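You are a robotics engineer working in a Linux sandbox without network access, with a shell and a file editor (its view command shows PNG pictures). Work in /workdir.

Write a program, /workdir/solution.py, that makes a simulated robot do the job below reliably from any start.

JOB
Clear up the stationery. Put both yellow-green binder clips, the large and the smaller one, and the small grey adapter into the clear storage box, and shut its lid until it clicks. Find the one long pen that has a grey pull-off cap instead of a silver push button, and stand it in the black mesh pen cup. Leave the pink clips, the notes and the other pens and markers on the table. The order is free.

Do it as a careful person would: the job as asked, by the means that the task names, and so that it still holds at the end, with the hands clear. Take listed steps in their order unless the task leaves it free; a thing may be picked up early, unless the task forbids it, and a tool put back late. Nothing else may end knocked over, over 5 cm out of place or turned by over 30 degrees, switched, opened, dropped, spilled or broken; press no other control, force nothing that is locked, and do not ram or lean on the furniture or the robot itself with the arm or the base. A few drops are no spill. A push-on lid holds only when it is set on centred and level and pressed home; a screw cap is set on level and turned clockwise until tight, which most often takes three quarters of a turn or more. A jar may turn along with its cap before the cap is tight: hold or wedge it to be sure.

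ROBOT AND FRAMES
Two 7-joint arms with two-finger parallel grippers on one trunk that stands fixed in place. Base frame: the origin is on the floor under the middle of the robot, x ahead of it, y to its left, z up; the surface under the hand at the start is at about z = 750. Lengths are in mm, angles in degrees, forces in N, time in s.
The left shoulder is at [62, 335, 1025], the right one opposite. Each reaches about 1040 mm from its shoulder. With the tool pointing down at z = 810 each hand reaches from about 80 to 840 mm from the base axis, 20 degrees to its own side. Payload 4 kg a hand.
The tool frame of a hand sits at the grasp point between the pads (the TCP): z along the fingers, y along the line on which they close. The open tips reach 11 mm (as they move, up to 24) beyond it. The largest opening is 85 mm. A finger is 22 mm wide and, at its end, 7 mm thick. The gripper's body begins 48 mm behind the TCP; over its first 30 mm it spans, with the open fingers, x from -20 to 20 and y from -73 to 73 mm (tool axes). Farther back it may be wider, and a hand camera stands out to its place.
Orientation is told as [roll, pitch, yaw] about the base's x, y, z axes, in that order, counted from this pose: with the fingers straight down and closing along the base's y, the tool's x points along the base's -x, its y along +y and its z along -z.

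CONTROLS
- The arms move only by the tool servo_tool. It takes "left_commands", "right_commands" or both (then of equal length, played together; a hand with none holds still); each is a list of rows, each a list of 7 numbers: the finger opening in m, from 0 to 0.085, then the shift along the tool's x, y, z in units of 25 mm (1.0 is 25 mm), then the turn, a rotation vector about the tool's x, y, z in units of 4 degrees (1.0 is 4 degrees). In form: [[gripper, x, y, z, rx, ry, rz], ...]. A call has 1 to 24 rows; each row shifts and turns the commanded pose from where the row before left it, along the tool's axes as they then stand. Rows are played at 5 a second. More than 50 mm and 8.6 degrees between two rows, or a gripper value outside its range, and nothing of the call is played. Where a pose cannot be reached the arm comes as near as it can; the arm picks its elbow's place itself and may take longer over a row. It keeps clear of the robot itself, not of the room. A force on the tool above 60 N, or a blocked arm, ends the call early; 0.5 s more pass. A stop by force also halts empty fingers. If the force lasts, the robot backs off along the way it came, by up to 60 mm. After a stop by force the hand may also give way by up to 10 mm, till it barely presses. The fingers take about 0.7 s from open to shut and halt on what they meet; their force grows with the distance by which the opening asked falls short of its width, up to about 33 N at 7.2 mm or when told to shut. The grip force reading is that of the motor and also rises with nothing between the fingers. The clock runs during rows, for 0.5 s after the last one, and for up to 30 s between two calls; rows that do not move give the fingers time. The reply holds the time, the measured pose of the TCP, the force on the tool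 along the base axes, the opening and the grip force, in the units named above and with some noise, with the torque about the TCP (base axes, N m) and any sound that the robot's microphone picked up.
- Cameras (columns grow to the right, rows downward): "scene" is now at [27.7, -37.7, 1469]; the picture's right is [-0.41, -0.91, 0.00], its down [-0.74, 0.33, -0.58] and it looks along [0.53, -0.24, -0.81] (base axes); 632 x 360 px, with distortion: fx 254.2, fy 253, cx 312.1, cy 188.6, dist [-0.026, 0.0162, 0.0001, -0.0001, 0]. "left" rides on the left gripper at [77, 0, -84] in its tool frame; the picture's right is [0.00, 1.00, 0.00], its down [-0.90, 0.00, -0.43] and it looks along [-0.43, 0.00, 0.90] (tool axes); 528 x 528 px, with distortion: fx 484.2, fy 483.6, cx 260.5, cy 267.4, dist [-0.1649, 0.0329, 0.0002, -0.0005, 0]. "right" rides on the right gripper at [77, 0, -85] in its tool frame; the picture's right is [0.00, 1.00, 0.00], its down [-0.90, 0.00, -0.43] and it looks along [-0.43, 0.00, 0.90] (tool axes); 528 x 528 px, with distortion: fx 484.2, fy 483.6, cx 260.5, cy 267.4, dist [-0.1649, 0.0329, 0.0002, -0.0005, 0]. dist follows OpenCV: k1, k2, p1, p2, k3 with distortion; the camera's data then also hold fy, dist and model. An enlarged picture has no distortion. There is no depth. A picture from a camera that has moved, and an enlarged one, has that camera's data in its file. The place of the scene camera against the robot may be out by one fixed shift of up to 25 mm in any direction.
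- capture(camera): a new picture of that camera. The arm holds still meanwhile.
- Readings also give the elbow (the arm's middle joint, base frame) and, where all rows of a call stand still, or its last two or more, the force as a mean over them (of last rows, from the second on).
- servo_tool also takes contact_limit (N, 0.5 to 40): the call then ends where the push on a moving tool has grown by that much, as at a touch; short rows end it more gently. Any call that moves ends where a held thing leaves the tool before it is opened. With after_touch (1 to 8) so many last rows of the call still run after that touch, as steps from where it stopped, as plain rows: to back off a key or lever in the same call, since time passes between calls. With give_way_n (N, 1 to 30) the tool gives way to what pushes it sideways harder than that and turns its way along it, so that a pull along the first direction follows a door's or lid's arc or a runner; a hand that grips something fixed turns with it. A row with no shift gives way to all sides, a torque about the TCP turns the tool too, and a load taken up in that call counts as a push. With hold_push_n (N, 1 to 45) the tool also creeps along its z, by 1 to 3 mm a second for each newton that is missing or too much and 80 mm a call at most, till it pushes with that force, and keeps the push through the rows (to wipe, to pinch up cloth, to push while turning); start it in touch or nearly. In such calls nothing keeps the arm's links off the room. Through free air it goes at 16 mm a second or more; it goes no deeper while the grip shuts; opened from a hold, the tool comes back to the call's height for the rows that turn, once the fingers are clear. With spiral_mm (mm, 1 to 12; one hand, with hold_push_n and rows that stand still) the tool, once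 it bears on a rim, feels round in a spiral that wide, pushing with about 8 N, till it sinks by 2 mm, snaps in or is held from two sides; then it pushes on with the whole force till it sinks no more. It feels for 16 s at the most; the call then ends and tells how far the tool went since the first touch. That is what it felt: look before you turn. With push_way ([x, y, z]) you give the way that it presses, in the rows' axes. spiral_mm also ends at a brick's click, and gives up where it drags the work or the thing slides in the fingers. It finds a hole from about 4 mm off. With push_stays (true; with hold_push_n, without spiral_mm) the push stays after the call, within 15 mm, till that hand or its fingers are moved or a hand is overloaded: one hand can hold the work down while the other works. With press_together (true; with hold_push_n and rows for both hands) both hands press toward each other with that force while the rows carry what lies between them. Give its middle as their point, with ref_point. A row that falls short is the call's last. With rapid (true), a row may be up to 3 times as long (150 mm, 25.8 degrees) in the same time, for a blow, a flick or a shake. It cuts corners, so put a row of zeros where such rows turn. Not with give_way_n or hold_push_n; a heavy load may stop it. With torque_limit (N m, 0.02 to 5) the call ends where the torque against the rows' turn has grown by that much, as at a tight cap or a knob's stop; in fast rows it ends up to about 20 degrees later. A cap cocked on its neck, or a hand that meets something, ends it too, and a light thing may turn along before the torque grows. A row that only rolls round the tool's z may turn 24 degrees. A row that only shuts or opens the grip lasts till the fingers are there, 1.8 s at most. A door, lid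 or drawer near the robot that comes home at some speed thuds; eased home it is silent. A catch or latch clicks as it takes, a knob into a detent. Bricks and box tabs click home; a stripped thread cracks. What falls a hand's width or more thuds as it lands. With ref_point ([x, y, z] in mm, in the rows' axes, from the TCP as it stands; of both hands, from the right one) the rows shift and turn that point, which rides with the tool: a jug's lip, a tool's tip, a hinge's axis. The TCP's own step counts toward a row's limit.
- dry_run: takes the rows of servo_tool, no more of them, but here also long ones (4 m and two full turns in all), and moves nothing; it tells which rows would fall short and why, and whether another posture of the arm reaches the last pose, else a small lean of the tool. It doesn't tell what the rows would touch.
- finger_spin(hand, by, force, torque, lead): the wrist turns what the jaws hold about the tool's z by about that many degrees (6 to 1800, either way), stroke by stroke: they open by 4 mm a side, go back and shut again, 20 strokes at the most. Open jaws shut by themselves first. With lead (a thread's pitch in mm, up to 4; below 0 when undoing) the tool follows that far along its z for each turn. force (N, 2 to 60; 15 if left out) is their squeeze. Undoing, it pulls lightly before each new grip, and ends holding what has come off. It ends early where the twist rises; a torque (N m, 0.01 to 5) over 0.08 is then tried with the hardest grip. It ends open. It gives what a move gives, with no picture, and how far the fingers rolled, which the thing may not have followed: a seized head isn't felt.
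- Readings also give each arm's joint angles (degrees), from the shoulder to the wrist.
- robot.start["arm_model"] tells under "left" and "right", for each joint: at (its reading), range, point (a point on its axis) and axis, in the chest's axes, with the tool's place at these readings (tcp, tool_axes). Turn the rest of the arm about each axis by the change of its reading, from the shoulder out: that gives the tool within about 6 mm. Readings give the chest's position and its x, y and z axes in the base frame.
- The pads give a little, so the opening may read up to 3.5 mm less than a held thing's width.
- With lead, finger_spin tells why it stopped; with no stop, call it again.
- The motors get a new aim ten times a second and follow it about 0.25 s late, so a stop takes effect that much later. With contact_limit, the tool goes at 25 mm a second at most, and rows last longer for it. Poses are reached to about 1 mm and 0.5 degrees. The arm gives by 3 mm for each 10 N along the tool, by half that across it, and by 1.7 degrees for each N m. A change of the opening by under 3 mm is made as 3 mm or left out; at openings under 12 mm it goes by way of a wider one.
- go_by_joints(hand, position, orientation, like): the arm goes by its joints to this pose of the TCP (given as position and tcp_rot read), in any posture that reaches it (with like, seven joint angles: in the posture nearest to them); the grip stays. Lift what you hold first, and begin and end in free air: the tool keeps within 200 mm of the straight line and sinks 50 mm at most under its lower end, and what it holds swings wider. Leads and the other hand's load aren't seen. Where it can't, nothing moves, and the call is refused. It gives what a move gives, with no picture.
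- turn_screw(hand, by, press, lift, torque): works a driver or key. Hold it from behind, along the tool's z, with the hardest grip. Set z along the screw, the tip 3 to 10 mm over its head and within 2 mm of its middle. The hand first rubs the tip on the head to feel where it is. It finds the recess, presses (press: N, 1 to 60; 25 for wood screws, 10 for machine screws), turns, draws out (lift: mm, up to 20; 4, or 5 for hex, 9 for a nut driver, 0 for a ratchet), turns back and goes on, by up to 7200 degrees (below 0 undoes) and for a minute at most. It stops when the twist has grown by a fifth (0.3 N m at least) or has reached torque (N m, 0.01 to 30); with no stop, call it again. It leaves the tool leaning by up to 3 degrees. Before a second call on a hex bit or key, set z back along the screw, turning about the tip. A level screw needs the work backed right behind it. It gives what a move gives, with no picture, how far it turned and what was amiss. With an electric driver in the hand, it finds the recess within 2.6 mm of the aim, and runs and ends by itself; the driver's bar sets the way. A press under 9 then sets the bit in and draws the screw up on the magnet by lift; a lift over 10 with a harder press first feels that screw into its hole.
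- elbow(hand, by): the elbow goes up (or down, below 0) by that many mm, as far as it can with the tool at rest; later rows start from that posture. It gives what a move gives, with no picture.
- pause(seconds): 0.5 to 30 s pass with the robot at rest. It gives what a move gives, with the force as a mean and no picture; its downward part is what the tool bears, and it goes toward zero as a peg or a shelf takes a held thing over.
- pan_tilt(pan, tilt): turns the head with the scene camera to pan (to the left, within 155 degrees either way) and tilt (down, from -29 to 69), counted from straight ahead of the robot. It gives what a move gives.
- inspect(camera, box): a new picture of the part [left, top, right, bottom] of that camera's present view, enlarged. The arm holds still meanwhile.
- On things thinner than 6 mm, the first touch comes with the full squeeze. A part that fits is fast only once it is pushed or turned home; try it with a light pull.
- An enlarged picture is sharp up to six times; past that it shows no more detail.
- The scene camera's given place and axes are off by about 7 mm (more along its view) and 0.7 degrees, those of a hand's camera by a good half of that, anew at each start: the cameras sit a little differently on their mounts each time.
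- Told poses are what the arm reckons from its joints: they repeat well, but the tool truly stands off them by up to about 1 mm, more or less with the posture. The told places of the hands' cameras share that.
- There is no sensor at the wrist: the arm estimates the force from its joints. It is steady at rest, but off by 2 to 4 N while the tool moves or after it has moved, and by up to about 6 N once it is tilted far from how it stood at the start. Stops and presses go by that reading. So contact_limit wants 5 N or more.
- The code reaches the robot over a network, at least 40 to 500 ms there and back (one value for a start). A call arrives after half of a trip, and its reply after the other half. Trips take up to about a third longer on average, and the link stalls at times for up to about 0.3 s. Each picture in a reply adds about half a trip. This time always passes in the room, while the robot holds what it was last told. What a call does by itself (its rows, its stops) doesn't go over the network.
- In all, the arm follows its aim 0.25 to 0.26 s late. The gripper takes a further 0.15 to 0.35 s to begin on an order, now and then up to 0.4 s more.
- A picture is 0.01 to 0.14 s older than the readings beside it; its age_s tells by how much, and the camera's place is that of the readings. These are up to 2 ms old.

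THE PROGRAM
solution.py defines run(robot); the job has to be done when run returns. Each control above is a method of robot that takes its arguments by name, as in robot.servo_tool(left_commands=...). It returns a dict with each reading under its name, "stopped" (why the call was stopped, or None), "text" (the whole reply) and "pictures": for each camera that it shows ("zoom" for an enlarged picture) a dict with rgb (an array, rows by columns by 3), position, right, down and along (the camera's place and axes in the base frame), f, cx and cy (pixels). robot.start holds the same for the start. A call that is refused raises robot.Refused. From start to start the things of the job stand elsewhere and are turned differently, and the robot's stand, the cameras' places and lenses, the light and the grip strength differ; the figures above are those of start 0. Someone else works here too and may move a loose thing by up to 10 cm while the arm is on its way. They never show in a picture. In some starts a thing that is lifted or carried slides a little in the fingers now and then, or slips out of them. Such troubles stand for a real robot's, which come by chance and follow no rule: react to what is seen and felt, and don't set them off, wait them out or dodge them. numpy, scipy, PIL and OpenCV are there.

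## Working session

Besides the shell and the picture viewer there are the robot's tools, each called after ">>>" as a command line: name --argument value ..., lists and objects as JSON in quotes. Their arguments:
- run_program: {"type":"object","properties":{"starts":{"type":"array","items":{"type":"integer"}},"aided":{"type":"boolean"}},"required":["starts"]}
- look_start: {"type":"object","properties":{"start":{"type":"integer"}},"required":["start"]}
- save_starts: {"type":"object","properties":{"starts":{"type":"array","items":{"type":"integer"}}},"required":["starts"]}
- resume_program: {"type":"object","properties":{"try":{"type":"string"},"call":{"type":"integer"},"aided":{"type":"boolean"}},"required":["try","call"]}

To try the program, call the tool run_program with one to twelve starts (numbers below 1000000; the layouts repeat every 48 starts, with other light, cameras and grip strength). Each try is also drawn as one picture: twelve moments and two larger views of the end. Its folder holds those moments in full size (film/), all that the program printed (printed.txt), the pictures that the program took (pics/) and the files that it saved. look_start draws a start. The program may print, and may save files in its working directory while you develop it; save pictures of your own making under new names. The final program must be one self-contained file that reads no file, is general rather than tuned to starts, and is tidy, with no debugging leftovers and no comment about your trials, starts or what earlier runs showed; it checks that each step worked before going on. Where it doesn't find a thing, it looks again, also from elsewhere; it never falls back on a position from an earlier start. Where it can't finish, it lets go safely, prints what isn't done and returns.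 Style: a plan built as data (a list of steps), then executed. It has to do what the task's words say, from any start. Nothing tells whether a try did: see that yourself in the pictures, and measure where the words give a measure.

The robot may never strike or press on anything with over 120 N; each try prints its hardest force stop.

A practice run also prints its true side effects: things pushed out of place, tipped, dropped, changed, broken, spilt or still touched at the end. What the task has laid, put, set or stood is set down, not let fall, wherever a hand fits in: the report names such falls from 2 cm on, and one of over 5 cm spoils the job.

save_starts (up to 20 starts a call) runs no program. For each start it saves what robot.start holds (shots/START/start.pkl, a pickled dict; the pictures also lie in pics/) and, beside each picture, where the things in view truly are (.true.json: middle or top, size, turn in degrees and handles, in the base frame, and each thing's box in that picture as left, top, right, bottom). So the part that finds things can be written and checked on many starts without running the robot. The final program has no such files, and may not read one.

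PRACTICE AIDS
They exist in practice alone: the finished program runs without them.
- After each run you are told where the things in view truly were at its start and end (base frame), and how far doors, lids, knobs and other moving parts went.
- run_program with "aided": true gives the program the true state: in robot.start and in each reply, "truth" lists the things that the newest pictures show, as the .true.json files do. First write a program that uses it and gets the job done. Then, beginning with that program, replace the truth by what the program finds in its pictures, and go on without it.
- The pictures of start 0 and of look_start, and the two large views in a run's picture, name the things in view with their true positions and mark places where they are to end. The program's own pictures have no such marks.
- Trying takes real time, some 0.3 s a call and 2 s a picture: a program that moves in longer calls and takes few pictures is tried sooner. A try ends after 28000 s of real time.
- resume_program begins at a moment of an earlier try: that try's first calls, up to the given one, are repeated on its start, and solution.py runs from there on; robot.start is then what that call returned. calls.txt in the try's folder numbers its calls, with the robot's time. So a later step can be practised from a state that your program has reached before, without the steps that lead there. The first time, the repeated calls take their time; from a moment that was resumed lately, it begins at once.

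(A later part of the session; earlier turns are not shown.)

View /workdir/viz/s.png

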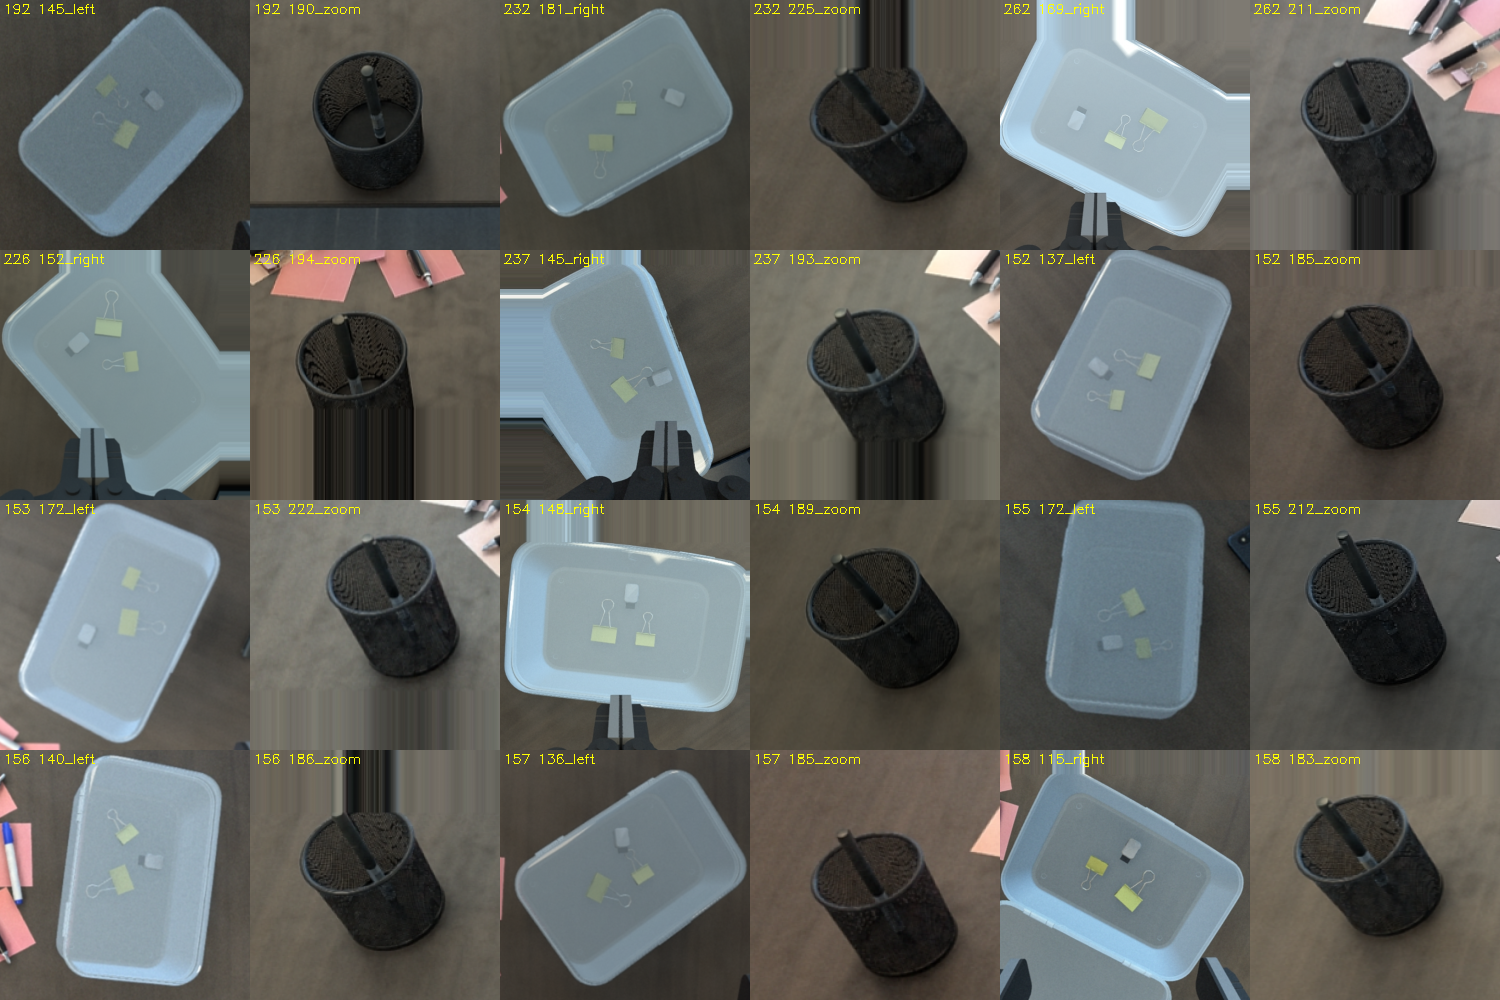

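>>> run_program --starts '[193,194,195,196,197,198,199,159,160,161,162,163]'

```text
start 193: the program ran to its end; ended at 310 s after 170 calls; force stops 0; side effects: none; picture: runs/034_start193/film.png
truly, at the start (base frame, mm): large binder clip middle [400.0, 199.0, 754.0], turned -53.0 degrees; storage box middle [637.0, -93.0, 798.0], turned 114.0 degrees; medium binder clip middle [404.0, -237.0, 753.0], turned -78.0 degrees; adapter middle [331.0, -32.0, 756.0], turned 22.0 degrees; storage box lid middle [577.0, 39.0, 827.0], turned to 182.3 degrees (shut 0.0, open 182.0); capped pen middle [470.0, -235.0, 755.0], turned 0.0 degrees; pen cup middle [388.0, 101.0, 799.0], turned 84.0 degrees; medium green clip jaw middle [404.0, -238.0, 756.0], turned to -0.0 degrees (shut 0.0, open 36.0); upper medium green clip handle middle [409.0, -260.0, 754.0], turned to -0.0 degrees (shut 0.0, open 163.0); pen cap middle [471.0, -179.0, 755.0], turned 0.0 degrees; large green clip jaw middle [401.0, 198.0, 758.0], turned to -0.0 degrees (shut 0.0, open 36.0); upper large green clip handle middle [418.0, 175.0, 754.0], turned to -0.0 degrees (shut 0.0, open 162.0); lower large green clip handle middle [418.0, 176.0, 752.0], turned to -0.0 degrees (shut 0.0, open 162.0)
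truly, at the end (base frame, mm): large binder clip middle [691.0, -68.0, 757.0], turned -21.0 degrees; storage box middle [637.0, -94.0, 798.0], turned 114.0 degrees; adapter middle [598.0, -70.0, 759.0], turned 114.0 degrees; storage box lid middle [638.0, -96.0, 855.0], turned to -0.0 degrees (shut 0.0, open 182.0); capped pen middle [387.0, 102.0, 819.0], turned -147.0 degrees; pen cup middle [388.0, 101.0, 799.0], turned 84.0 degrees; phone middle [640.0, -432.0, 754.0], turned 84.0 degrees
truly, parts that move: storage box lid turns from 0 (shut) to 182 (open) degrees: 182.3 at the start, -0 to 182.3 on the way, -0 at the end; medium green clip jaw turns from 0 (shut) to 36 (open) degrees: -0 at the start, -0 to -0 on the way, -0 at the end; upper medium green clip handle turns from 0 (shut) to 163 (open) degrees: -0 at the start, -0 to -0 on the way, -0 at the end; large green clip jaw turns from 0 (shut) to 36 (open) degrees: -0 at the start, -0 to -0 on the way, -0 at the end; upper large green clip handle turns from 0 (shut) to 162 (open) degrees: -0 at the start, -0 to -0 on the way, -0 at the end; lower large green clip handle turns from 0 (shut) to 162 (open) degrees: -0 at the start, -0 to -0 on the way, -0 at the end; lower medium green clip handle turns from 0 (shut) to 163 (open) degrees: -0 at the start, -0 to -0 on the way, -0 at the end; black pen button slides from 0 (shut) to 7 (open) mm: -0 at the start, -0 to -0 on the way, -0 at the end
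Done.

start 194: the program ran to its end; ended at 261 s after 151 calls; force stops 0; side effects: none; picture: runs/034_start194/film.png
truly, at the start (base frame, mm): large binder clip middle [340.0, -4.0, 754.0], turned 117.0 degrees; storage box middle [845.0, -58.0, 798.0], turned -109.0 degrees; medium binder clip middle [488.0, 136.0, 753.0], turned -90.0 degrees; adapter middle [445.0, 55.0, 756.0], turned 31.0 degrees; storage box lid middle [797.0, -196.0, 827.0], turned to 182.3 degrees (shut 0.0, open 182.0); capped pen middle [470.0, -185.0, 755.0], turned 0.0 degrees; pen cup middle [558.0, 455.0, 799.0], turned 47.0 degrees; pen cap middle [471.0, -129.0, 755.0], turned 0.0 degrees; large green clip jaw middle [340.0, -3.0, 758.0], turned to -0.0 degrees (shut 0.0, open 36.0); upper large green clip handle middle [326.0, 23.0, 754.0], turned to -0.0 degrees (shut 0.0, open 162.0); lower large green clip handle middle [326.0, 23.0, 752.0], turned to -0.0 degrees (shut 0.0, open 162.0)
truly, at the end (base frame, mm): large binder clip middle [857.0, -27.0, 757.0], turned 23.0 degrees; storage box middle [845.0, -57.0, 798.0], turned -109.0 degrees; adapter middle [837.0, -90.0, 759.0], turned 55.0 degrees; storage box lid middle [846.0, -55.0, 855.0], turned to -0.0 degrees (shut 0.0, open 182.0); capped pen middle [562.0, 459.0, 819.0], turned -96.0 degrees; pen cup middle [558.0, 455.0, 799.0], turned 47.0 degrees; pen cap middle [562.0, 457.0, 875.0], turned -96.0 degrees; phone middle [640.0, -382.0, 754.0], turned 84.0 degrees
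truly, parts that move: storage box lid turns from 0 (shut) to 182 (open) degrees: 182.3 at the start, -0 to 182.3 on the way, -0 at the end; large green clip jaw turns from 0 (shut) to 36 (open) degrees: -0 at the start, -0 to -0 on the way, -0 at the end; upper large green clip handle turns from 0 (shut) to 162 (open) degrees: -0 at the start, -0 to -0 on the way, -0 at the end; lower large green clip handle turns from 0 (shut) to 162 (open) degrees: -0 at the start, -0 to -0 on the way, -0 at the end; small pink clip jaw turns from 0 (shut) to 36 (open) degrees: -0 at the start, -0 to -0 on the way, -0 at the end; black pen refill slides from 0 (shut) to 7 (open) mm: -0 at the start, -0 to -0 on the way, -0 at the end; upper small pink clip handle turns from 0 (shut) to 165 (open) degrees: -0 at the start, -0 to -0 on the way, -0 at the end; lower small pink clip handle turns from 0 (shut) to 165 (open) degrees: -0 at the start, -0 to -0 on the way, -0 at the end
Done.

start 195: the program ran to its end; ended at 319 s after 165 calls; force stops 0; side effects: none; picture: runs/034_start195/film.png
truly, at the start (base frame, mm): large binder clip middle [523.0, -72.0, 754.0], turned 160.0 degrees; storage box middle [691.0, -137.0, 798.0], turned -130.0 degrees; medium binder clip middle [427.0, 46.0, 753.0], turned 91.0 degrees; adapter middle [472.0, -174.0, 756.0], turned 68.0 degrees; storage box lid middle [598.0, -249.0, 827.0], turned to 182.3 degrees (shut 0.0, open 182.0); capped pen middle [520.0, -185.0, 755.0], turned 0.0 degrees; pen cup middle [471.0, 435.0, 799.0], turned -64.0 degrees; upper medium green clip handle middle [427.0, 70.0, 754.0], turned to -0.0 degrees (shut 0.0, open 163.0); lower medium green clip handle middle [427.0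, 70.0, 751.0], turned to -0.0 degrees (shut 0.0, open 163.0); medium green clip jaw middle [427.0, 47.0, 756.0], turned to -0.0 degrees (shut 0.0, open 36.0); upper large green clip handle middle [495.0, -62.0, 754.0], turned to -0.0 degrees (shut 0.0, open 162.0); lower large green clip handle middle [495.0, -62.0, 752.0], turned to -0.0 degrees (shut 0.0, open 162.0); large green clip jaw middle [522.0, -71.0, 758.0], turned to -0.0 degrees (shut 0.0, open 36.0); black pen button middle [672.0, 128.0, 756.0], slid to -0.0 (shut 0.0, open 7.0); memo note middle [707.0, 143.0, 750.0], its own corners [[688.0, 93.0, 750.0], [758.0, 124.0, 750.0], [727.0, 193.0, 750.0], [657.0, 163.0, 750.0]], 100% lying open; memo note middle [696.0, 245.0, 750.0], its own corners [[728.0, 202.0, 750.0], [740.0, 277.0, 750.0], [664.0, 289.0, 750.0], [653.0, 214.0, 750.0]], 100% lying open
truly, at the end (base frame, mm): storage box middle [692.0, -136.0, 798.0], turned -129.0 degrees; adapter middle [739.0, -126.0, 759.0], turned 141.0 degrees; storage box lid middle [694.0, -134.0, 855.0], turned to -0.0 degrees (shut 0.0, open 182.0); capped pen middle [471.0, 434.0, 830.0], turned 140.0 degrees; pen cup middle [471.0, 435.0, 799.0], turned -64.0 degrees; pen cap middle [470.0, 435.0, 774.0], turned 140.0 degrees
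truly, parts that move: storage box lid turns from 0 (shut) to 182 (open) degrees: 182.3 at the start, -0 to 182.3 on the way, -0 at the end; upper medium green clip handle turns from 0 (shut) to 163 (open) degrees: -0 at the start, -0 to -0 on the way, -0 at the end; lower medium green clip handle turns from 0 (shut) to 163 (open) degrees: -0 at the start, -0 to -0 on the way, -0 at the end; medium green clip jaw turns from 0 (shut) to 36 (open) degrees: -0 at the start, -0 to -0 on the way, -0 at the end; upper large green clip handle turns from 0 (shut) to 162 (open) degrees: -0 at the start, -0 to -0 on the way, -0 at the end; lower large green clip handle turns from 0 (shut) to 162 (open) degrees: -0 at the start, -0 to -0 on the way, -0 at the end; large green clip jaw turns from 0 (shut) to 36 (open) degrees: -0 at the start, -0 to -0 on the way, -0 at the end; black pen button slides from 0 (shut) to 7 (open) mm: -0 at the start, -0 to -0 on the way, -0 at the end
Done.

start 196: the program ran to its end; ended at 294 s after 156 calls; force stops 0; side effects: none; picture: runs/034_start196/film.png
truly, at the start (base frame, mm): large binder clip middle [497.0, 52.0, 754.0], turned -97.0 degrees; storage box middle [776.0, -176.0, 798.0], turned 93.0 degrees; medium binder clip middle [589.0, 49.0, 753.0], turned 2.0 degrees; adapter middle [648.0, -288.0, 756.0], turned -74.0 degrees; storage box lid middle [768.0, -31.0, 827.0], turned to 182.3 degrees (shut 0.0, open 182.0); capped pen middle [520.0, -235.0, 755.0], turned 0.0 degrees; pen cup middle [515.0, 202.0, 799.0], turned 153.0 degrees; pen cap middle [521.0, -179.0, 755.0], turned 0.0 degrees
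truly, at the end (base frame, mm): large binder clip middle [776.0, -181.0, 757.0], turned -86.0 degrees; storage box middle [777.0, -177.0, 798.0], turned 94.0 degrees; medium binder clip middle [830.0, -158.0, 756.0], turned -73.0 degrees; adapter middle [773.0, -137.0, 759.0], turned -86.0 degrees; storage box lid middle [777.0, -180.0, 855.0], turned to -0.0 degrees (shut 0.0, open 182.0); capped pen middle [517.0, 200.0, 819.0], turned -127.0 degrees; pen cup middle [515.0, 202.0, 799.0], turned 153.0 degrees; pen cap middle [516.0, 199.0, 875.0], turned -127.0 degrees; phone middle [690.0, -432.0, 754.0], turned 84.0 degrees
truly, parts that move: storage box lid turns from 0 (shut) to 182 (open) degrees: 182.3 at the start, -0 to 182.3 on the way, -0 at the end; medium green clip jaw turns from 0 (shut) to 36 (open) degrees: -0 at the start, -0 to -0 on the way, -0 at the end; large green clip jaw turns from 0 (shut) to 36 (open) degrees: -0 at the start, -0 to -0 on the way, -0 at the end; upper medium green clip handle turns from 0 (shut) to 163 (open) degrees: -0 at the start, -0 to -0 on the way, -0 at the end; upper large green clip handle turns from 0 (shut) to 162 (open) degrees: -0 at the start, -0 to -0 on the way, -0 at the end; lower medium green clip handle turns from 0 (shut) to 163 (open) degrees: -0 at the start, -0 to -0 on the way, -0 at the end; lower large green clip handle turns from 0 (shut) to 162 (open) degrees: -0 at the start, -0 to -0 on the way, -0 at the end; black pen button slides from 0 (shut) to 7 (open) mm: -0 at the start, -0 to -0 on the way, -0 at the end
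Done.

start 197: the program ran to its end; ended at 298 s after 188 calls; force stops 0; side effects: none; picture: runs/034_start197/film.png
truly, at the start (base frame, mm): large binder clip middle [542.0, 139.0, 754.0], turned -76.0 degrees; storage box middle [834.0, -176.0, 798.0], turned 67.0 degrees; medium binder clip middle [647.0, 157.0, 753.0], turned -82.0 degrees; adapter middle [375.0, -186.0, 756.0], turned -46.0 degrees; storage box lid middle [892.0, -43.0, 827.0], turned to 182.3 degrees (shut 0.0, open 182.0); capped pen middle [520.0, -185.0, 755.0], turned 0.0 degrees; pen cup middle [589.0, 421.0, 799.0], turned 42.0 degrees; large green clip jaw middle [542.0, 137.0, 758.0], turned to -0.0 degrees (shut 0.0, open 36.0); upper large green clip handle middle [549.0, 109.0, 754.0], turned to -0.0 degrees (shut 0.0, open 162.0); lower large green clip handle middle [549.0, 110.0, 752.0], turned to -0.0 degrees (shut 0.0, open 162.0); medium green clip jaw middle [647.0, 156.0, 756.0], turned to -0.0 degrees (shut 0.0, open 36.0); upper medium green clip handle middle [650.0, 133.0, 754.0], turned to -0.0 degrees (shut 0.0, open 163.0); lower medium green clip handle middle [650.0, 134.0, 751.0], turned to -0.0 degrees (shut 0.0, open 163.0); black pen button middle [672.0, 128.0, 756.0], slid to -0.0 (shut 0.0, open 7.0)
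truly, at the end (base frame, mm): large binder clip middle [842.0, -158.0, 757.0], turned -82.0 degrees; storage box middle [835.0, -178.0, 798.0], turned 67.0 degrees; medium binder clip middle [892.0, -181.0, 756.0], turned -144.0 degrees; adapter middle [817.0, -208.0, 759.0], turned -102.0 degrees; storage box lid middle [834.0, -180.0, 855.0], turned to -0.0 degrees (shut 0.0, open 182.0); capped pen middle [588.0, 421.0, 819.0], turned -106.0 degrees; pen cup middle [589.0, 421.0, 799.0], turned 42.0 degrees; pen cap middle [588.0, 421.0, 875.0], turned -106.0 degrees
truly, parts that move: storage box lid turns from 0 (shut) to 182 (open) degrees: 182.3 at the start, -0 to 182.3 on the way, -0 at the end; large green clip jaw turns from 0 (shut) to 36 (open) degrees: -0 at the start, -0 to -0 on the way, -0 at the end; upper large green clip handle turns from 0 (shut) to 162 (open) degrees: -0 at the start, -0 to -0 on the way, -0 at the end; lower large green clip handle turns from 0 (shut) to 162 (open) degrees: -0 at the start, -0 to -0 on the way, -0 at the end; medium green clip jaw turns from 0 (shut) to 36 (open) degrees: -0 at the start, -0 to -0 on the way, -0 at the end; upper medium green clip handle turns from 0 (shut) to 163 (open) degrees: -0 at the start, -0 to -0 on the way, -0 at the end; lower medium green clip handle turns from 0 (shut) to 163 (open) degrees: -0 at the start, -0 to -0 on the way, -0 at the end; black pen button slides from 0 (shut) to 7 (open) mm: -0 at the start, -0 to -0 on the way, -0 at the end
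Done.

start 198: the program ran to its end; ended at 312 s after 159 calls; force stops 0; side effects: none; picture: runs/034_start198/film.png
truly, at the start (base frame, mm): large binder clip middle [397.0, 65.0, 754.0], turned 20.0 degrees; storage box middle [823.0, -123.0, 798.0], turned 38.0 degrees; adapter middle [622.0, -179.0, 756.0], turned 31.0 degrees; storage box lid middle [937.0, -34.0, 827.0], turned to 182.3 degrees (shut 0.0, open 182.0); capped pen middle [470.0, -235.0, 755.0], turned 0.0 degrees; pen cup middle [416.0, 313.0, 799.0], turned -122.0 degrees; upper large green clip handle middle [425.0, 75.0, 754.0], turned to -0.0 degrees (shut 0.0, open 162.0); large green clip jaw middle [398.0, 65.0, 758.0], turned to -0.0 degrees (shut 0.0, open 36.0); lower large green clip handle middle [425.0, 75.0, 752.0], turned to -0.0 degrees (shut 0.0, open 162.0); black pen button middle [622.0, 78.0, 756.0], slid to -0.0 (shut 0.0, open 7.0); upper medium green clip handle middle [347.0, -200.0, 754.0], turned to -0.0 degrees (shut 0.0, open 163.0); medium green clip jaw middle [346.0, -177.0, 756.0], turned to -0.0 degrees (shut 0.0, open 36.0); pen cap middle [471.0, -179.0, 755.0], turned 0.0 degrees; memo note middle [657.0, 93.0, 750.0], its own corners [[638.0, 43.0, 750.0], [707.0, 74.0, 750.0], [677.0, 143.0, 750.0], [607.0, 113.0, 750.0]], 100% lying open; memo note middle [646.0, 195.0, 750.0], its own corners [[678.0, 152.0, 750.0], [689.0, 227.0, 750.0], [614.0, 239.0, 750.0], [603.0, 164.0, 750.0]], 100% lying open; gel pen middle [688.0, 108.0, 755.0], turned 113.0 degrees
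truly, at the end (base frame, mm): large binder clip middle [824.0, -153.0, 757.0], turned 38.0 degrees; storage box middle [824.0, -126.0, 798.0], turned 38.0 degrees; medium binder clip middle [810.0, -99.0, 756.0], turned 36.0 degrees; adapter middle [877.0, -124.0, 759.0], turned 82.0 degrees; storage box lid middle [822.0, -127.0, 855.0], turned to -0.0 degrees (shut 0.0, open 182.0); capped pen middle [419.0, 319.0, 819.0], turned -125.0 degrees; pen cup middle [416.0, 313.0, 799.0], turned -122.0 degrees; pen cap middle [419.0, 318.0, 875.0], turned -125.0 degrees; phone middle [640.0, -432.0, 754.0], turned 84.0 degrees
truly, parts that move: storage box lid turns from 0 (shut) to 182 (open) degrees: 182.3 at the start, -0 to 182.3 on the way, -0 at the end; upper large green clip handle turns from 0 (shut) to 162 (open) degrees: -0 at the start, -0 to -0 on the way, -0 at the end; large green clip jaw turns from 0 (shut) to 36 (open) degrees: -0 at the start, -0 to -0 on the way, -0 at the end; lower large green clip handle turns from 0 (shut) to 162 (open) degrees: -0 at the start, -0 to -0 on the way, -0 at the end; black pen button slides from 0 (shut) to 7 (open) mm: -0 at the start, -0 to -0 on the way, -0 at the end; upper medium green clip handle turns from 0 (shut) to 163 (open) degrees: -0 at the start, -0 to -0 on the way, -0 at the end; medium green clip jaw turns from 0 (shut) to 36 (open) degrees: -0 at the start, -0 to -0 on the way, -0 at the end; medium pink clip jaw turns from 0 (shut) to 36 (open) degrees: -0 at the start, -0 to -0 on the way, -0 at the end
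Done.

start 199: the program ran to its end; ended at 295 s after 152 calls; force stops 0; side effects: none; picture: runs/034_start199/film.png
truly, at the start (base frame, mm): large binder clip middle [504.0, -162.0, 754.0], turned 97.0 degrees; storage box middle [775.0, -154.0, 798.0], turned 152.0 degrees; medium binder clip middle [447.0, -300.0, 753.0], turned 112.0 degrees; adapter middle [495.0, -397.0, 756.0], turned 78.0 degrees; storage box lid middle [646.0, -87.0, 827.0], turned to 182.3 degrees (shut 0.0, open 182.0); capped pen middle [520.0, -285.0, 755.0], turned 0.0 degrees; pen cup middle [485.0, 367.0, 799.0], turned -119.0 degrees; upper large green clip handle middle [500.0, -132.0, 754.0], turned to -0.0 degrees (shut 0.0, open 162.0); lower large green clip handle middle [500.0, -132.0, 752.0], turned to -0.0 degrees (shut 0.0, open 162.0); black pen button middle [672.0, 28.0, 756.0], slid to -0.0 (shut 0.0, open 7.0); large green clip jaw middle [504.0, -160.0, 758.0], turned to -0.0 degrees (shut 0.0, open 36.0); memo note middle [696.0, 145.0, 750.0], its own corners [[728.0, 102.0, 750.0], [739.0, 177.0, 750.0], [664.0, 189.0, 750.0], [653.0, 114.0, 750.0]], 100% lying open; memo note middle [707.0, 43.0, 750.0], its own corners [[688.0, -7.0, 750.0], [757.0, 24.0, 750.0], [727.0, 93.0, 750.0], [657.0, 63.0, 750.0]], 100% lying open; small pink clip jaw middle [704.0, 196.0, 755.0], turned to -0.0 degrees (shut 0.0, open 36.0); gel pen middle [738.0, 58.0, 755.0], turned 113.0 degrees; small binder clip middle [704.0, 196.0, 753.0], turned -50.0 degrees
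truly, at the end (base frame, mm): large binder clip middle [804.0, -107.0, 757.0], turned 25.0 degrees; storage box middle [777.0, -155.0, 798.0], turned 152.0 degrees; adapter middle [747.0, -169.0, 759.0], turned -33.0 degrees; storage box lid middle [779.0, -156.0, 855.0], turned to -0.0 degrees (shut 0.0, open 182.0); capped pen middle [491.0, 365.0, 819.0], turned -107.0 degrees; pen cup middle [485.0, 367.0, 799.0], turned -119.0 degrees; pen cap middle [491.0, 364.0, 875.0], turned -107.0 degrees; phone middle [690.0, -482.0, 754.0], turned 84.0 degrees
truly, parts that move: storage box lid turns from 0 (shut) to 182 (open) degrees: 182.3 at the start, -0 to 182.3 on the way, -0 at the end; upper large green clip handle turns from 0 (shut) to 162 (open) degrees: -0 at the start, -0 to -0 on the way, -0 at the end; lower large green clip handle turns from 0 (shut) to 162 (open) degrees: -0 at the start, -0 to -0 on the way, -0 at the end; black pen button slides from 0 (shut) to 7 (open) mm: -0 at the start, -0 to -0 on the way, -0 at the end; large green clip jaw turns from 0 (shut) to 36 (open) degrees: -0 at the start, -0 to -0 on the way, -0 at the end; small pink clip jaw turns from 0 (shut) to 36 (open) degrees: -0 at the start, -0 to -0 on the way, -0 at the end; medium green clip jaw turns from 0 (shut) to 36 (open) degrees: -0 at the start, -0 to -0 on the way, -0 at the end; upper medium green clip handle turns from 0 (shut) to 163 (open) degrees: -0 at the start, -0 to -0 on the way, -0 at the end
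Done.

start 159: the program ran to its end; ended at 305 s after 155 calls; force stops 0; side effects: none; picture: runs/034_start159/film.png
truly, at the start (base frame, mm): large binder clip middle [611.0, 269.0, 754.0], turned 130.0 degrees; storage box middle [651.0, -136.0, 798.0], turned -101.0 degrees; medium binder clip middle [691.0, -3.0, 753.0], turned 111.0 degrees; adapter middle [411.0, 4.0, 756.0], turned 156.0 degrees; storage box lid middle [624.0, -279.0, 827.0], turned to 182.3 degrees (shut 0.0, open 182.0); capped pen middle [470.0, -235.0, 755.0], turned 0.0 degrees; pen cup middle [496.0, 401.0, 799.0], turned -173.0 degrees; pen cap middle [471.0, -179.0, 755.0], turned 0.0 degrees
truly, at the end (base frame, mm): large binder clip middle [653.0, -132.0, 757.0], turned 50.0 degrees; storage box middle [651.0, -135.0, 798.0], turned -100.0 degrees; adapter middle [620.0, -149.0, 759.0], turned 65.0 degrees; storage box lid middle [652.0, -133.0, 855.0], turned to -0.0 degrees (shut 0.0, open 182.0); capped pen middle [507.0, 392.0, 819.0], turned -25.0 degrees; pen cup middle [496.0, 401.0, 799.0], turned -173.0 degrees; pen cap middle [511.0, 388.0, 875.0], turned -25.0 degrees; phone middle [640.0, -432.0, 754.0], turned 84.0 degrees
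truly, parts that move: storage box lid turns from 0 (shut) to 182 (open) degrees: 182.3 at the start, -0 to 182.3 on the way, -0 at the end; medium green clip jaw turns from 0 (shut) to 36 (open) degrees: -0 at the start, -0 to -0 on the way, -0 at the end; upper medium green clip handle turns from 0 (shut) to 163 (open) degrees: -0 at the start, -0 to -0 on the way, -0 at the end; upper large green clip handle turns from 0 (shut) to 162 (open) degrees: -0 at the start, -0 to -0 on the way, -0 at the end; large green clip jaw turns from 0 (shut) to 36 (open) degrees: -0 at the start, -0 to -0 on the way, -0 at the end; lower large green clip handle turns from 0 (shut) to 162 (open) degrees: -0 at the start, -0 to -0 on the way, -0 at the end; small pink clip jaw turns from 0 (shut) to 36 (open) degrees: -0 at the start, -0 to -0 on the way, -0 at the end; black pen refill slides from 0 (shut) to 7 (open) mm: -0 at the start, -0 to -0 on the way, -0 at the end
Done.

start 160: the program ran to its end; ended at 302 s after 166 calls; force stops 0; side effects: none; picture: runs/034_start160/film.png
truly, at the start (base frame, mm): large binder clip middle [294.0, 193.0, 754.0], turned 140.0 degrees; storage box middle [593.0, -179.0, 798.0], turned 170.0 degrees; medium binder clip middle [335.0, -70.0, 753.0], turned -168.0 degrees; adapter middle [377.0, -351.0, 756.0], turned 112.0 degrees; storage box lid middle [450.0, -153.0, 827.0], turned to 182.3 degrees (shut 0.0, open 182.0); capped pen middle [420.0, -235.0, 755.0], turned 0.0 degrees; pen cup middle [400.0, 307.0, 799.0], turned -60.0 degrees; pen cap middle [421.0, -179.0, 755.0], turned 0.0 degrees; medium green clip jaw middle [334.0, -70.0, 756.0], turned to -0.0 degrees (shut 0.0, open 36.0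); upper medium green clip handle middle [312.0, -75.0, 754.0], turned to -0.0 degrees (shut 0.0, open 163.0); lower medium green clip handle middle [312.0, -75.0, 751.0], turned to -0.0 degrees (shut 0.0, open 163.0)
truly, at the end (base frame, mm): storage box middle [592.0, -180.0, 798.0], turned 171.0 degrees; adapter middle [629.0, -211.0, 759.0], turned 171.0 degrees; storage box lid middle [594.0, -181.0, 855.0], turned to -0.0 degrees (shut 0.0, open 182.0); capped pen middle [399.0, 308.0, 819.0], turned -7.0 degrees; pen cup middle [400.0, 307.0, 799.0], turned -60.0 degrees; pen cap middle [401.0, 308.0, 875.0], turned -7.0 degrees; phone middle [590.0, -432.0, 754.0], turned 84.0 degrees
truly, parts that move: storage box lid turns from 0 (shut) to 182 (open) degrees: 182.3 at the start, -0 to 182.3 on the way, -0 at the end; medium green clip jaw turns from 0 (shut) to 36 (open) degrees: -0 at the start, -0 to -0 on the way, -0 at the end; upper medium green clip handle turns from 0 (shut) to 163 (open) degrees: -0 at the start, -0 to -0 on the way, -0 at the end; lower medium green clip handle turns from 0 (shut) to 163 (open) degrees: -0 at the start, -0 to -0 on the way, -0 at the end; black pen button slides from 0 (shut) to 7 (open) mm: -0 at the start, -0 to -0 on the way, -0 at the end; large green clip jaw turns from 0 (shut) to 36 (open) degrees: -0 at the start, -0 to -0 on the way, -0 at the end; small pink clip jaw turns from 0 (shut) to 36 (open) degrees: -0 at the start, -0 to -0 on the way, -0 at the end; upper small pink clip handle turns from 0 (shut) to 165 (open) degrees: -0 at the start, -0 to -0 on the way, -0 at the end
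Done.

start 161: the program ran to its end; ended at 326 s after 176 calls; force stops 0; side effects: none; picture: runs/034_start161/film.png
truly, at the start (base frame, mm): large binder clip middle [349.0, 106.0, 754.0], turned -54.0 degrees; storage box middle [596.0, -199.0, 798.0], turned -88.0 degrees; medium binder clip middle [459.0, -61.0, 753.0], turned -167.0 degrees; adapter middle [391.0, -158.0, 756.0], turned -121.0 degrees; storage box lid middle [602.0, -344.0, 827.0], turned to 182.3 degrees (shut 0.0, open 182.0); capped pen middle [420.0, -285.0, 755.0], turned 0.0 degrees; pen cup middle [457.0, 101.0, 799.0], turned -61.0 degrees; large green clip jaw middle [350.0, 105.0, 758.0], turned to -0.0 degrees (shut 0.0, open 36.0); upper large green clip handle middle [367.0, 82.0, 754.0], turned to -0.0 degrees (shut 0.0, open 162.0); lower large green clip handle middle [367.0, 82.0, 752.0], turned to -0.0 degrees (shut 0.0, open 162.0)
truly, at the end (base frame, mm): large binder clip middle [576.0, -202.0, 757.0], turned -58.0 degrees; storage box middle [596.0, -198.0, 798.0], turned -88.0 degrees; adapter middle [631.0, -236.0, 759.0], turned -88.0 degrees; storage box lid middle [596.0, -196.0, 855.0], turned to -0.0 degrees (shut 0.0, open 182.0); capped pen middle [463.0, 193.0, 830.0], turned 179.0 degrees; pen cup middle [461.0, 188.0, 799.0], turned -61.0 degrees; phone middle [590.0, -482.0, 754.0], turned 84.0 degrees
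truly, parts that move: storage box lid turns from 0 (shut) to 182 (open) degrees: 182.3 at the start, -0 to 182.3 on the way, -0 at the end; large green clip jaw turns from 0 (shut) to 36 (open) degrees: -0 at the start, -0 to -0 on the way, -0 at the end; upper large green clip handle turns from 0 (shut) to 162 (open) degrees: -0 at the start, -0 to -0 on the way, -0 at the end; lower large green clip handle turns from 0 (shut) to 162 (open) degrees: -0 at the start, -0 to -0 on the way, -0 at the end; medium green clip jaw turns from 0 (shut) to 36 (open) degrees: -0 at the start, -0 to -0 on the way, -0 at the end; upper medium green clip handle turns from 0 (shut) to 163 (open) degrees: -0 at the start, -0 to -0 on the way, -0 at the end; lower medium green clip handle turns from 0 (shut) to 163 (open) degrees: -0 at the start, -0 to -0 on the way, -0 at the end; black pen button slides from 0 (shut) to 7 (open) mm: -0 at the start, -0 to -0 on the way, -0 at the end
put one yellow-green clip into the box: the box or the cup has been moved
Done.

start 162: the program ran to its end; ended at 263 s after 152 calls; force stops 0; side effects: none; picture: runs/034_start162/film.png
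truly, at the start (base frame, mm): large binder clip middle [289.0, -55.0, 754.0], turned -111.0 degrees; storage box middle [794.0, -183.0, 798.0], turned -156.0 degrees; medium binder clip middle [398.0, 3.0, 753.0], turned -128.0 degrees; adapter middle [345.0, -208.0, 756.0], turned -92.0 degrees; storage box lid middle [661.0, -242.0, 827.0], turned to 182.3 degrees (shut 0.0, open 182.0); capped pen middle [420.0, -235.0, 755.0], turned 0.0 degrees; pen cup middle [385.0, 413.0, 799.0], turned -18.0 degrees; medium green clip jaw middle [397.0, 3.0, 756.0], turned to -0.0 degrees (shut 0.0, open 36.0); upper medium green clip handle middle [383.0, -15.0, 754.0], turned to -0.0 degrees (shut 0.0, open 163.0); lower medium green clip handle middle [384.0, -15.0, 751.0], turned to -0.0 degrees (shut 0.0, open 163.0); large green clip jaw middle [289.0, -56.0, 758.0], turned to -0.0 degrees (shut 0.0, open 36.0)
truly, at the end (base frame, mm): large binder clip middle [838.0, -223.0, 757.0], turned -125.0 degrees; storage box middle [795.0, -182.0, 798.0], turned -155.0 degrees; adapter middle [823.0, -136.0, 759.0], turned -137.0 degrees; storage box lid middle [797.0, -181.0, 855.0], turned to -0.0 degrees (shut 0.0, open 182.0); capped pen middle [391.0, 413.0, 819.0], turned -115.0 degrees; pen cup middle [385.0, 413.0, 799.0], turned -18.0 degrees; pen cap middle [391.0, 412.0, 875.0], turned -115.0 degrees; phone middle [590.0, -432.0, 754.0], turned 84.0 degrees
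truly, parts that move: storage box lid turns from 0 (shut) to 182 (open) degrees: 182.3 at the start, -0 to 182.3 on the way, -0 at the end; medium green clip jaw turns from 0 (shut) to 36 (open) degrees: -0 at the start, -0 to -0 on the way, -0 at the end; upper medium green clip handle turns from 0 (shut) to 163 (open) degrees: -0 at the start, -0 to -0 on the way, -0 at the end; lower medium green clip handle turns from 0 (shut) to 163 (open) degrees: -0 at the start, -0 to -0 on the way, -0 at the end; large green clip jaw turns from 0 (shut) to 36 (open) degrees: -0 at the start, -0 to -0 on the way, -0 at the end; small pink clip jaw turns from 0 (shut) to 36 (open) degrees: -0 at the start, -0 to -0 on the way, -0 at the end; black pen refill slides from 0 (shut) to 7 (open) mm: -0 at the start, -0 to -0 on the way, -0 at the end; upper small pink clip handle turns from 0 (shut) to 165 (open) degrees: -0 at the start, -0 to -0 on the way, -0 at the end
Done.

start 163: the program ran to its end; ended at 369 s after 244 calls; force stops 0; side effects: none; picture: runs/034_start163/film.png
truly, at the start (base frame, mm): storage box middle [693.0, -279.0, 798.0], turned 54.0 degrees; medium binder clip middle [316.0, -88.0, 753.0], turned 129.0 degrees; adapter middle [487.0, -68.0, 756.0], turned -25.0 degrees; storage box lid middle [778.0, -162.0, 827.0], turned to 182.3 degrees (shut 0.0, open 182.0); capped pen middle [420.0, -285.0, 755.0], turned 0.0 degrees; pen cup middle [408.0, 43.0, 799.0], turned 114.0 degrees; black pen button middle [572.0, 28.0, 756.0], slid to -0.0 (shut 0.0, open 7.0); gel pen middle [638.0, 58.0, 755.0], turned 113.0 degrees; memo note middle [607.0, 43.0, 750.0], its own corners [[588.0, -7.0, 750.0], [658.0, 24.0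, 750.0], [627.0, 93.0, 750.0], [557.0, 63.0, 750.0]], 100% lying open; black pen button middle [681.0, 112.0, 772.0], slid to -0.0 (shut 0.0, open 7.0); medium pink clip jaw middle [654.0, 85.0, 756.0], turned to -0.0 degrees (shut 0.0, open 36.0); memo note middle [596.0, 145.0, 750.0], its own corners [[628.0, 102.0, 750.0], [640.0, 177.0, 750.0], [564.0, 189.0, 750.0], [553.0, 114.0, 750.0]], 100% lying open; medium binder clip middle [653.0, 84.0, 753.0], turned 58.0 degrees; gel pen middle [642.0, 173.0, 763.0], turned -151.0 degrees; memo note middle [643.0, 117.0, 751.0], its own corners [[678.0, 158.0, 750.0], [603.0, 152.0, 751.0], [609.0, 77.0, 756.0], [684.0, 82.0, 750.0]], 100% lying open; upper medium pink clip handle middle [666.0, 104.0, 754.0], turned to -0.0 degrees (shut 0.0, open 163.0)
truly, at the end (base frame, mm): storage box middle [694.0, -281.0, 798.0], turned 54.0 degrees; adapter middle [689.0, -329.0, 759.0], turned 54.0 degrees; storage box lid middle [692.0, -283.0, 855.0], turned to -0.0 degrees (shut 0.0, open 182.0); capped pen middle [410.0, 43.0, 819.0], turned -156.0 degrees; pen cup middle [408.0, 43.0, 799.0], turned 114.0 degrees; phone middle [590.0, -482.0, 754.0], turned 84.0 degrees
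truly, parts that move: storage box lid turns from 0 (shut) to 182 (open) degrees: 182.3 at the start, -0 to 182.3 on the way, -0 at the end; black pen button slides from 0 (shut) to 7 (open) mm: -0 at the start, -0 to -0 on the way, -0 at the end; medium pink clip jaw turns from 0 (shut) to 36 (open) degrees: -0 at the start, -0 to -0 on the way, -0 at the end; upper medium pink clip handle turns from 0 (shut) to 163 (open) degrees: -0 at the start, -0 to -0 on the way, -0 at the end; large green clip jaw turns from 0 (shut) to 36 (open) degrees: -0 at the start, -0 to -0 on the way, -0 at the end; upper large green clip handle turns from 0 (shut) to 162 (open) degrees: -0 at the start, -0 to -0 on the way, -0 at the end; lower large green clip handle turns from 0 (shut) to 162 (open) degrees: -0 at the start, -0 to -0 on the way, -0 at the end; upper medium green clip handle turns from 0 (shut) to 163 (open) degrees: -0 at the start, -0 to -0 on the way, -0 at the end
stand the capped pen in the cup: the pen lies on the table, not in the cup
stand the capped pen in the cup: no capped pen is to be seen on the table
Not done: stand the capped pen in the cup
```

```bash
cd /workdir && python3 dev/endsheet.py 034 193:637,-94:388,101 194:845,-57:558,455 195:692,-136:471,435 196:777,-177:515,202 197:835,-178:589,421 198:824,-126:416,313 199:777,-155:485,367 159:651,-135:496,401 160:592,-180:400,307 161:596,-198:461,188 162:795,-182:385,413 163:694,-281:408,43; grep -n "lies on the table" -B45 -A25 solution.py; cat runs/034_start163/calls.txt | cut -c1-110 | sed -n 135,200p
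```

```text
1530-                place = way.poses[-1].place(arm.load.frame.point)[:2]
1531-                self.approach(way)
1532-                self.lower(way, 20.0)
1533-                self.release(way)
1534-                return place
1535-        raise Trouble("there is no bare place to lay the thing down")
1536-
1537-    def plan_delivery(self, kind):
1538-        """Takes the thing if no hand has it yet, hands it over by way of the table if need be, and plans its way in."""
1539-        for handed_over in (False, True):
1540-            if not self.holder():
1541-                self.take(kind)
1542-            arm = self.holder()
1543-            ways = {each: kind.destination(self.room, each, arm.load) for each in self.arms}
1544-            own, best = ways[arm], cheapest(ways.values())
1545-            if own and (handed_over or own.cost < HAND_OVER_COST or own.cost < best.cost + 30):
1546-                return own
1547-            self.expected[kind] = self.set_down(arm)
1548-        raise Trouble(f"no arm gets the {kind.name} to its place")
1549-
1550-    def put_into_box(self, kind):
1551-        way = self.plan_delivery(kind)
1552-        self.approach(way)
1553-        self.lower(way, 20.0)
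1554-        lying = self.room.box.frame.local(way.arm.pose.place(way.arm.load.balls[:, :3]))
1555-        self.room.stowed = np.vstack([self.room.stowed, lying])
1556-        self.release(way)
1557-
1558-    def count_in_box(self, kind):
1559-        box = self.room.box
1560-        view = self.look(box.frame.place([0, 0, 35]), 300)
1561-        things = kind.find([view], around(box.xy, 150), 0.6)
1562-        return sum(box.holds(thing.xy) and thing.score > 0.3 for thing in things)
1563-
1564-    def left_on_table(self, kind):
1565-        self.scene, self.emptied = self.survey(), []
1566-        return self.on_table(kind, self.scene, WORK_AREA, 1.0, 0.5)
1567-
1568-    def stow(self, kind, number):
1569-        """Sees to it that this number of things of the kind lie in the box; one that slipped may have fallen in."""
1570-        if self.dropped_at is not None and self.count_in_box(kind) >= number:
1571-            self.dropped_at = None
1572-            return
1573-        self.put_into_box(kind)
1574-        if self.count_in_box(kind) < number and len(self.left_on_table(kind)) > kind.count - number:
1575:            raise Trouble(f"the {kind.name} lies on the table, not in the box")
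1576-
1577-    def slide_box(self, goal):
1578-        """Slides the open box to the goal by one of its walls."""
1579-        way = cheapest(self.room.box_slide(arm, goal) for arm in self.arms)
1580-        if way is None:
1581-            raise Trouble("no hand gets hold of the box")
1582-        arm = way.arm
1583-        self.approach(way)
1584-        self.lower(way, 4.0)
1585-        width = arm.grip(0.0)
1586-        if 1.0 < width < 12.0:
1587-            self.move(arm, way.onward, step=6.0, step_angle=2.0, contact_limit=12.0)
1588-            arm.way_out = [arm.pose.backed(45), arm.pose.backed(110)]
1589-            self.room.box = goal
1590-        self.release(way)
1591-        self.look_at_box()
1592-        if self.room.box.apart_from(goal) > 20:
1593-            raise Trouble("the box did not follow the hand")
1594-
1595-    def plan_swing(self, box, until):
1596-        return cheapest(replace(self.room, box=box).lid_swing(arm, until) for arm in self.arms)
1597-
1598-    def swing(self, until):
1599-        """Swings the lid toward shut with the shut fingers, as far as this angle."""
1600-        way = self.plan_swing(self.room.box, until)
--
1633-            if self.room.box.stands_like(self.box_home):
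1634-                self.swing(Box.AJAR)
1635-            elif self.room.box.lid > Box.UPRIGHT + 30:
1636-                self.swing(Box.UPRIGHT)
1637-            else:
1638-                self.slide_box(replace(self.box_home, lid=self.room.box.lid))
1639-        raise Trouble("the lid does not come down")
1640-
1641-    def press_lid(self):
1642-        """Presses the lid near its catch, harder and harder, until it clicks home."""
1643-        if self.room.box.lid > Box.AJAR:
1644-            self.swing_lid()
1645-        way = cheapest(self.room.lid_press(arm) for arm in self.arms)
1646-        if way is None:
1647-            raise Trouble("no hand reaches the lid's catch")
1648-        arm, way.arm.heard = way.arm, []
1649-        self.approach(way)
1650-        self.move(arm, [way.poses[-1].moved(-24 * UP)], step=4.0, contact_limit=10.0)
1651-        touch = arm.pose
1652-        for _ in range(24):
1653-            push = length(arm.read("force"))
1654-            height = arm.measured().place(pad_corners(0.0))[:, 2].min() - TABLE - Box.HINGE_HEIGHT - Box.LID_TOP
1655-            home = -5 < height < 2.5 and (push > 18 or any("click" in sound for sound in arm.heard))
1656-            if home or push > 48 or height < -7 or self.move(arm, [arm.pose.moved(-3.5 * UP)], give=90.0):
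1657-                break
1658-        self.move(arm, [touch.moved(10 * UP)], step=10.0)
1659-        self.back_out(arm)
1660-        if not home:
1661-            self.room.box = replace(self.room.box, lid=Box.UPRIGHT)
1662-            self.look_at_box(raised=height <= -5)
1663-            raise Trouble(f"no click at {push:.0f} N, with the fingers {height:+.0f} mm from the shut lid's height")
1664-
1665-    def stand_pen(self):
1666-        """Stands the pen on the cup's floor, and makes sure that it is off the table."""
1667-        if self.room.cup is None:
1668-            self.look_at_cup()
1669-        self.plan_delivery(PENS)
1670-        self.look_at_cup()
1671-        way = self.plan_delivery(PENS)
1672-        self.approach(way)
1673-        if self.left_to_check(way):
1674-            self.approach(way)
1675-        self.lower(way, 20.0)
1676-        self.release(replace(way, opening=36.0))
1677-        if not all(self.room.cup.in_front_of(pen.xy, self.scene[0].position) for pen in self.left_on_table(PENS)):
1678:            raise Trouble("the pen lies on the table, not in the cup")
1679-
1680-    def let_go(self):
1681-        """Lays down whatever a hand still holds."""
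1682-        if self.holder():
1683-            self.set_down(self.holder())
1684-
1685-    def withdraw(self):
1686-        self.let_go()
1687-        for arm in self.arms:
1688-            self.park(arm)
1689-
1690-
1691-# --------------------------------------------------------------------------- the plan
1692-
1693-@dataclass(frozen=True)
1694-class Step:
1695-    name: str
1696-    action: object
1697-    arguments: tuple = ()
1698-    needs: tuple = ()
1699-    tries: int = 6
1700-
1701-
1702-FIND_BOX = Step("find the box", Job.find_the_box, tries=3)
1703-FIND_CUP = Step("find the pen cup", Job.look_at_cup, tries=3)
135 243.6 s servo_tool
136 244.6 s servo_tool
137 244.8 s dry_run
138 247.7 s servo_tool
139 247.7 s capture
140 248.1 s dry_run
141 252.7 s servo_tool
142 252.8 s capture
143 257.5 s servo_tool
144 257.6 s capture
145 259.1 s servo_tool
146 260.7 s servo_tool
147 261.7 s servo_tool
148 263.1 s servo_tool
149 263.1 s dry_run
150 268.1 s servo_tool
151 268.2 s inspect
152 268.4 s inspect
153 268.5 s inspect
154 268.6 s inspect
155 268.8 s inspect
156 269.8 s dry_run
157 274.1 s servo_tool
158 274.2 s capture
159 276.1 s dry_run
160 279.5 s servo_tool
161 279.6 s dry_run
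162 286.1 s servo_tool
163 287.3 s servo_tool
164 287.4 s capture
165 287.7 s dry_run
166 289.1 s servo_tool
167 289.2 s capture
168 289.5 s dry_run
169 294.9 s servo_tool
170 297.9 s servo_tool
171 298.0 s capture
172 298.3 s dry_run
173 302.0 s servo_tool
174 302.1 s capture
175 302.3 s dry_run
176 305.3 s servo_tool
177 305.4 s inspect
178 305.5 s inspect
179 305.7 s inspect
180 305.8 s inspect
181 306.0 s inspect
182 307.2 s dry_run
183 313.4 s servo_tool
184 314.6 s servo_tool
185 314.7 s capture
186 314.9 s dry_run
187 316.4 s servo_tool
188 316.4 s capture
189 316.7 s dry_run
190 320.9 s servo_tool
191 321.0 s capture
192 321.2 s dry_run
193 322.4 s servo_tool
194 322.5 s capture
195 322.8 s dry_run
196 325.8 s servo_tool
197 325.9 s capture
198 326.2 s dry_run
199 329.2 s servo_tool
200 329.3 s capture
```

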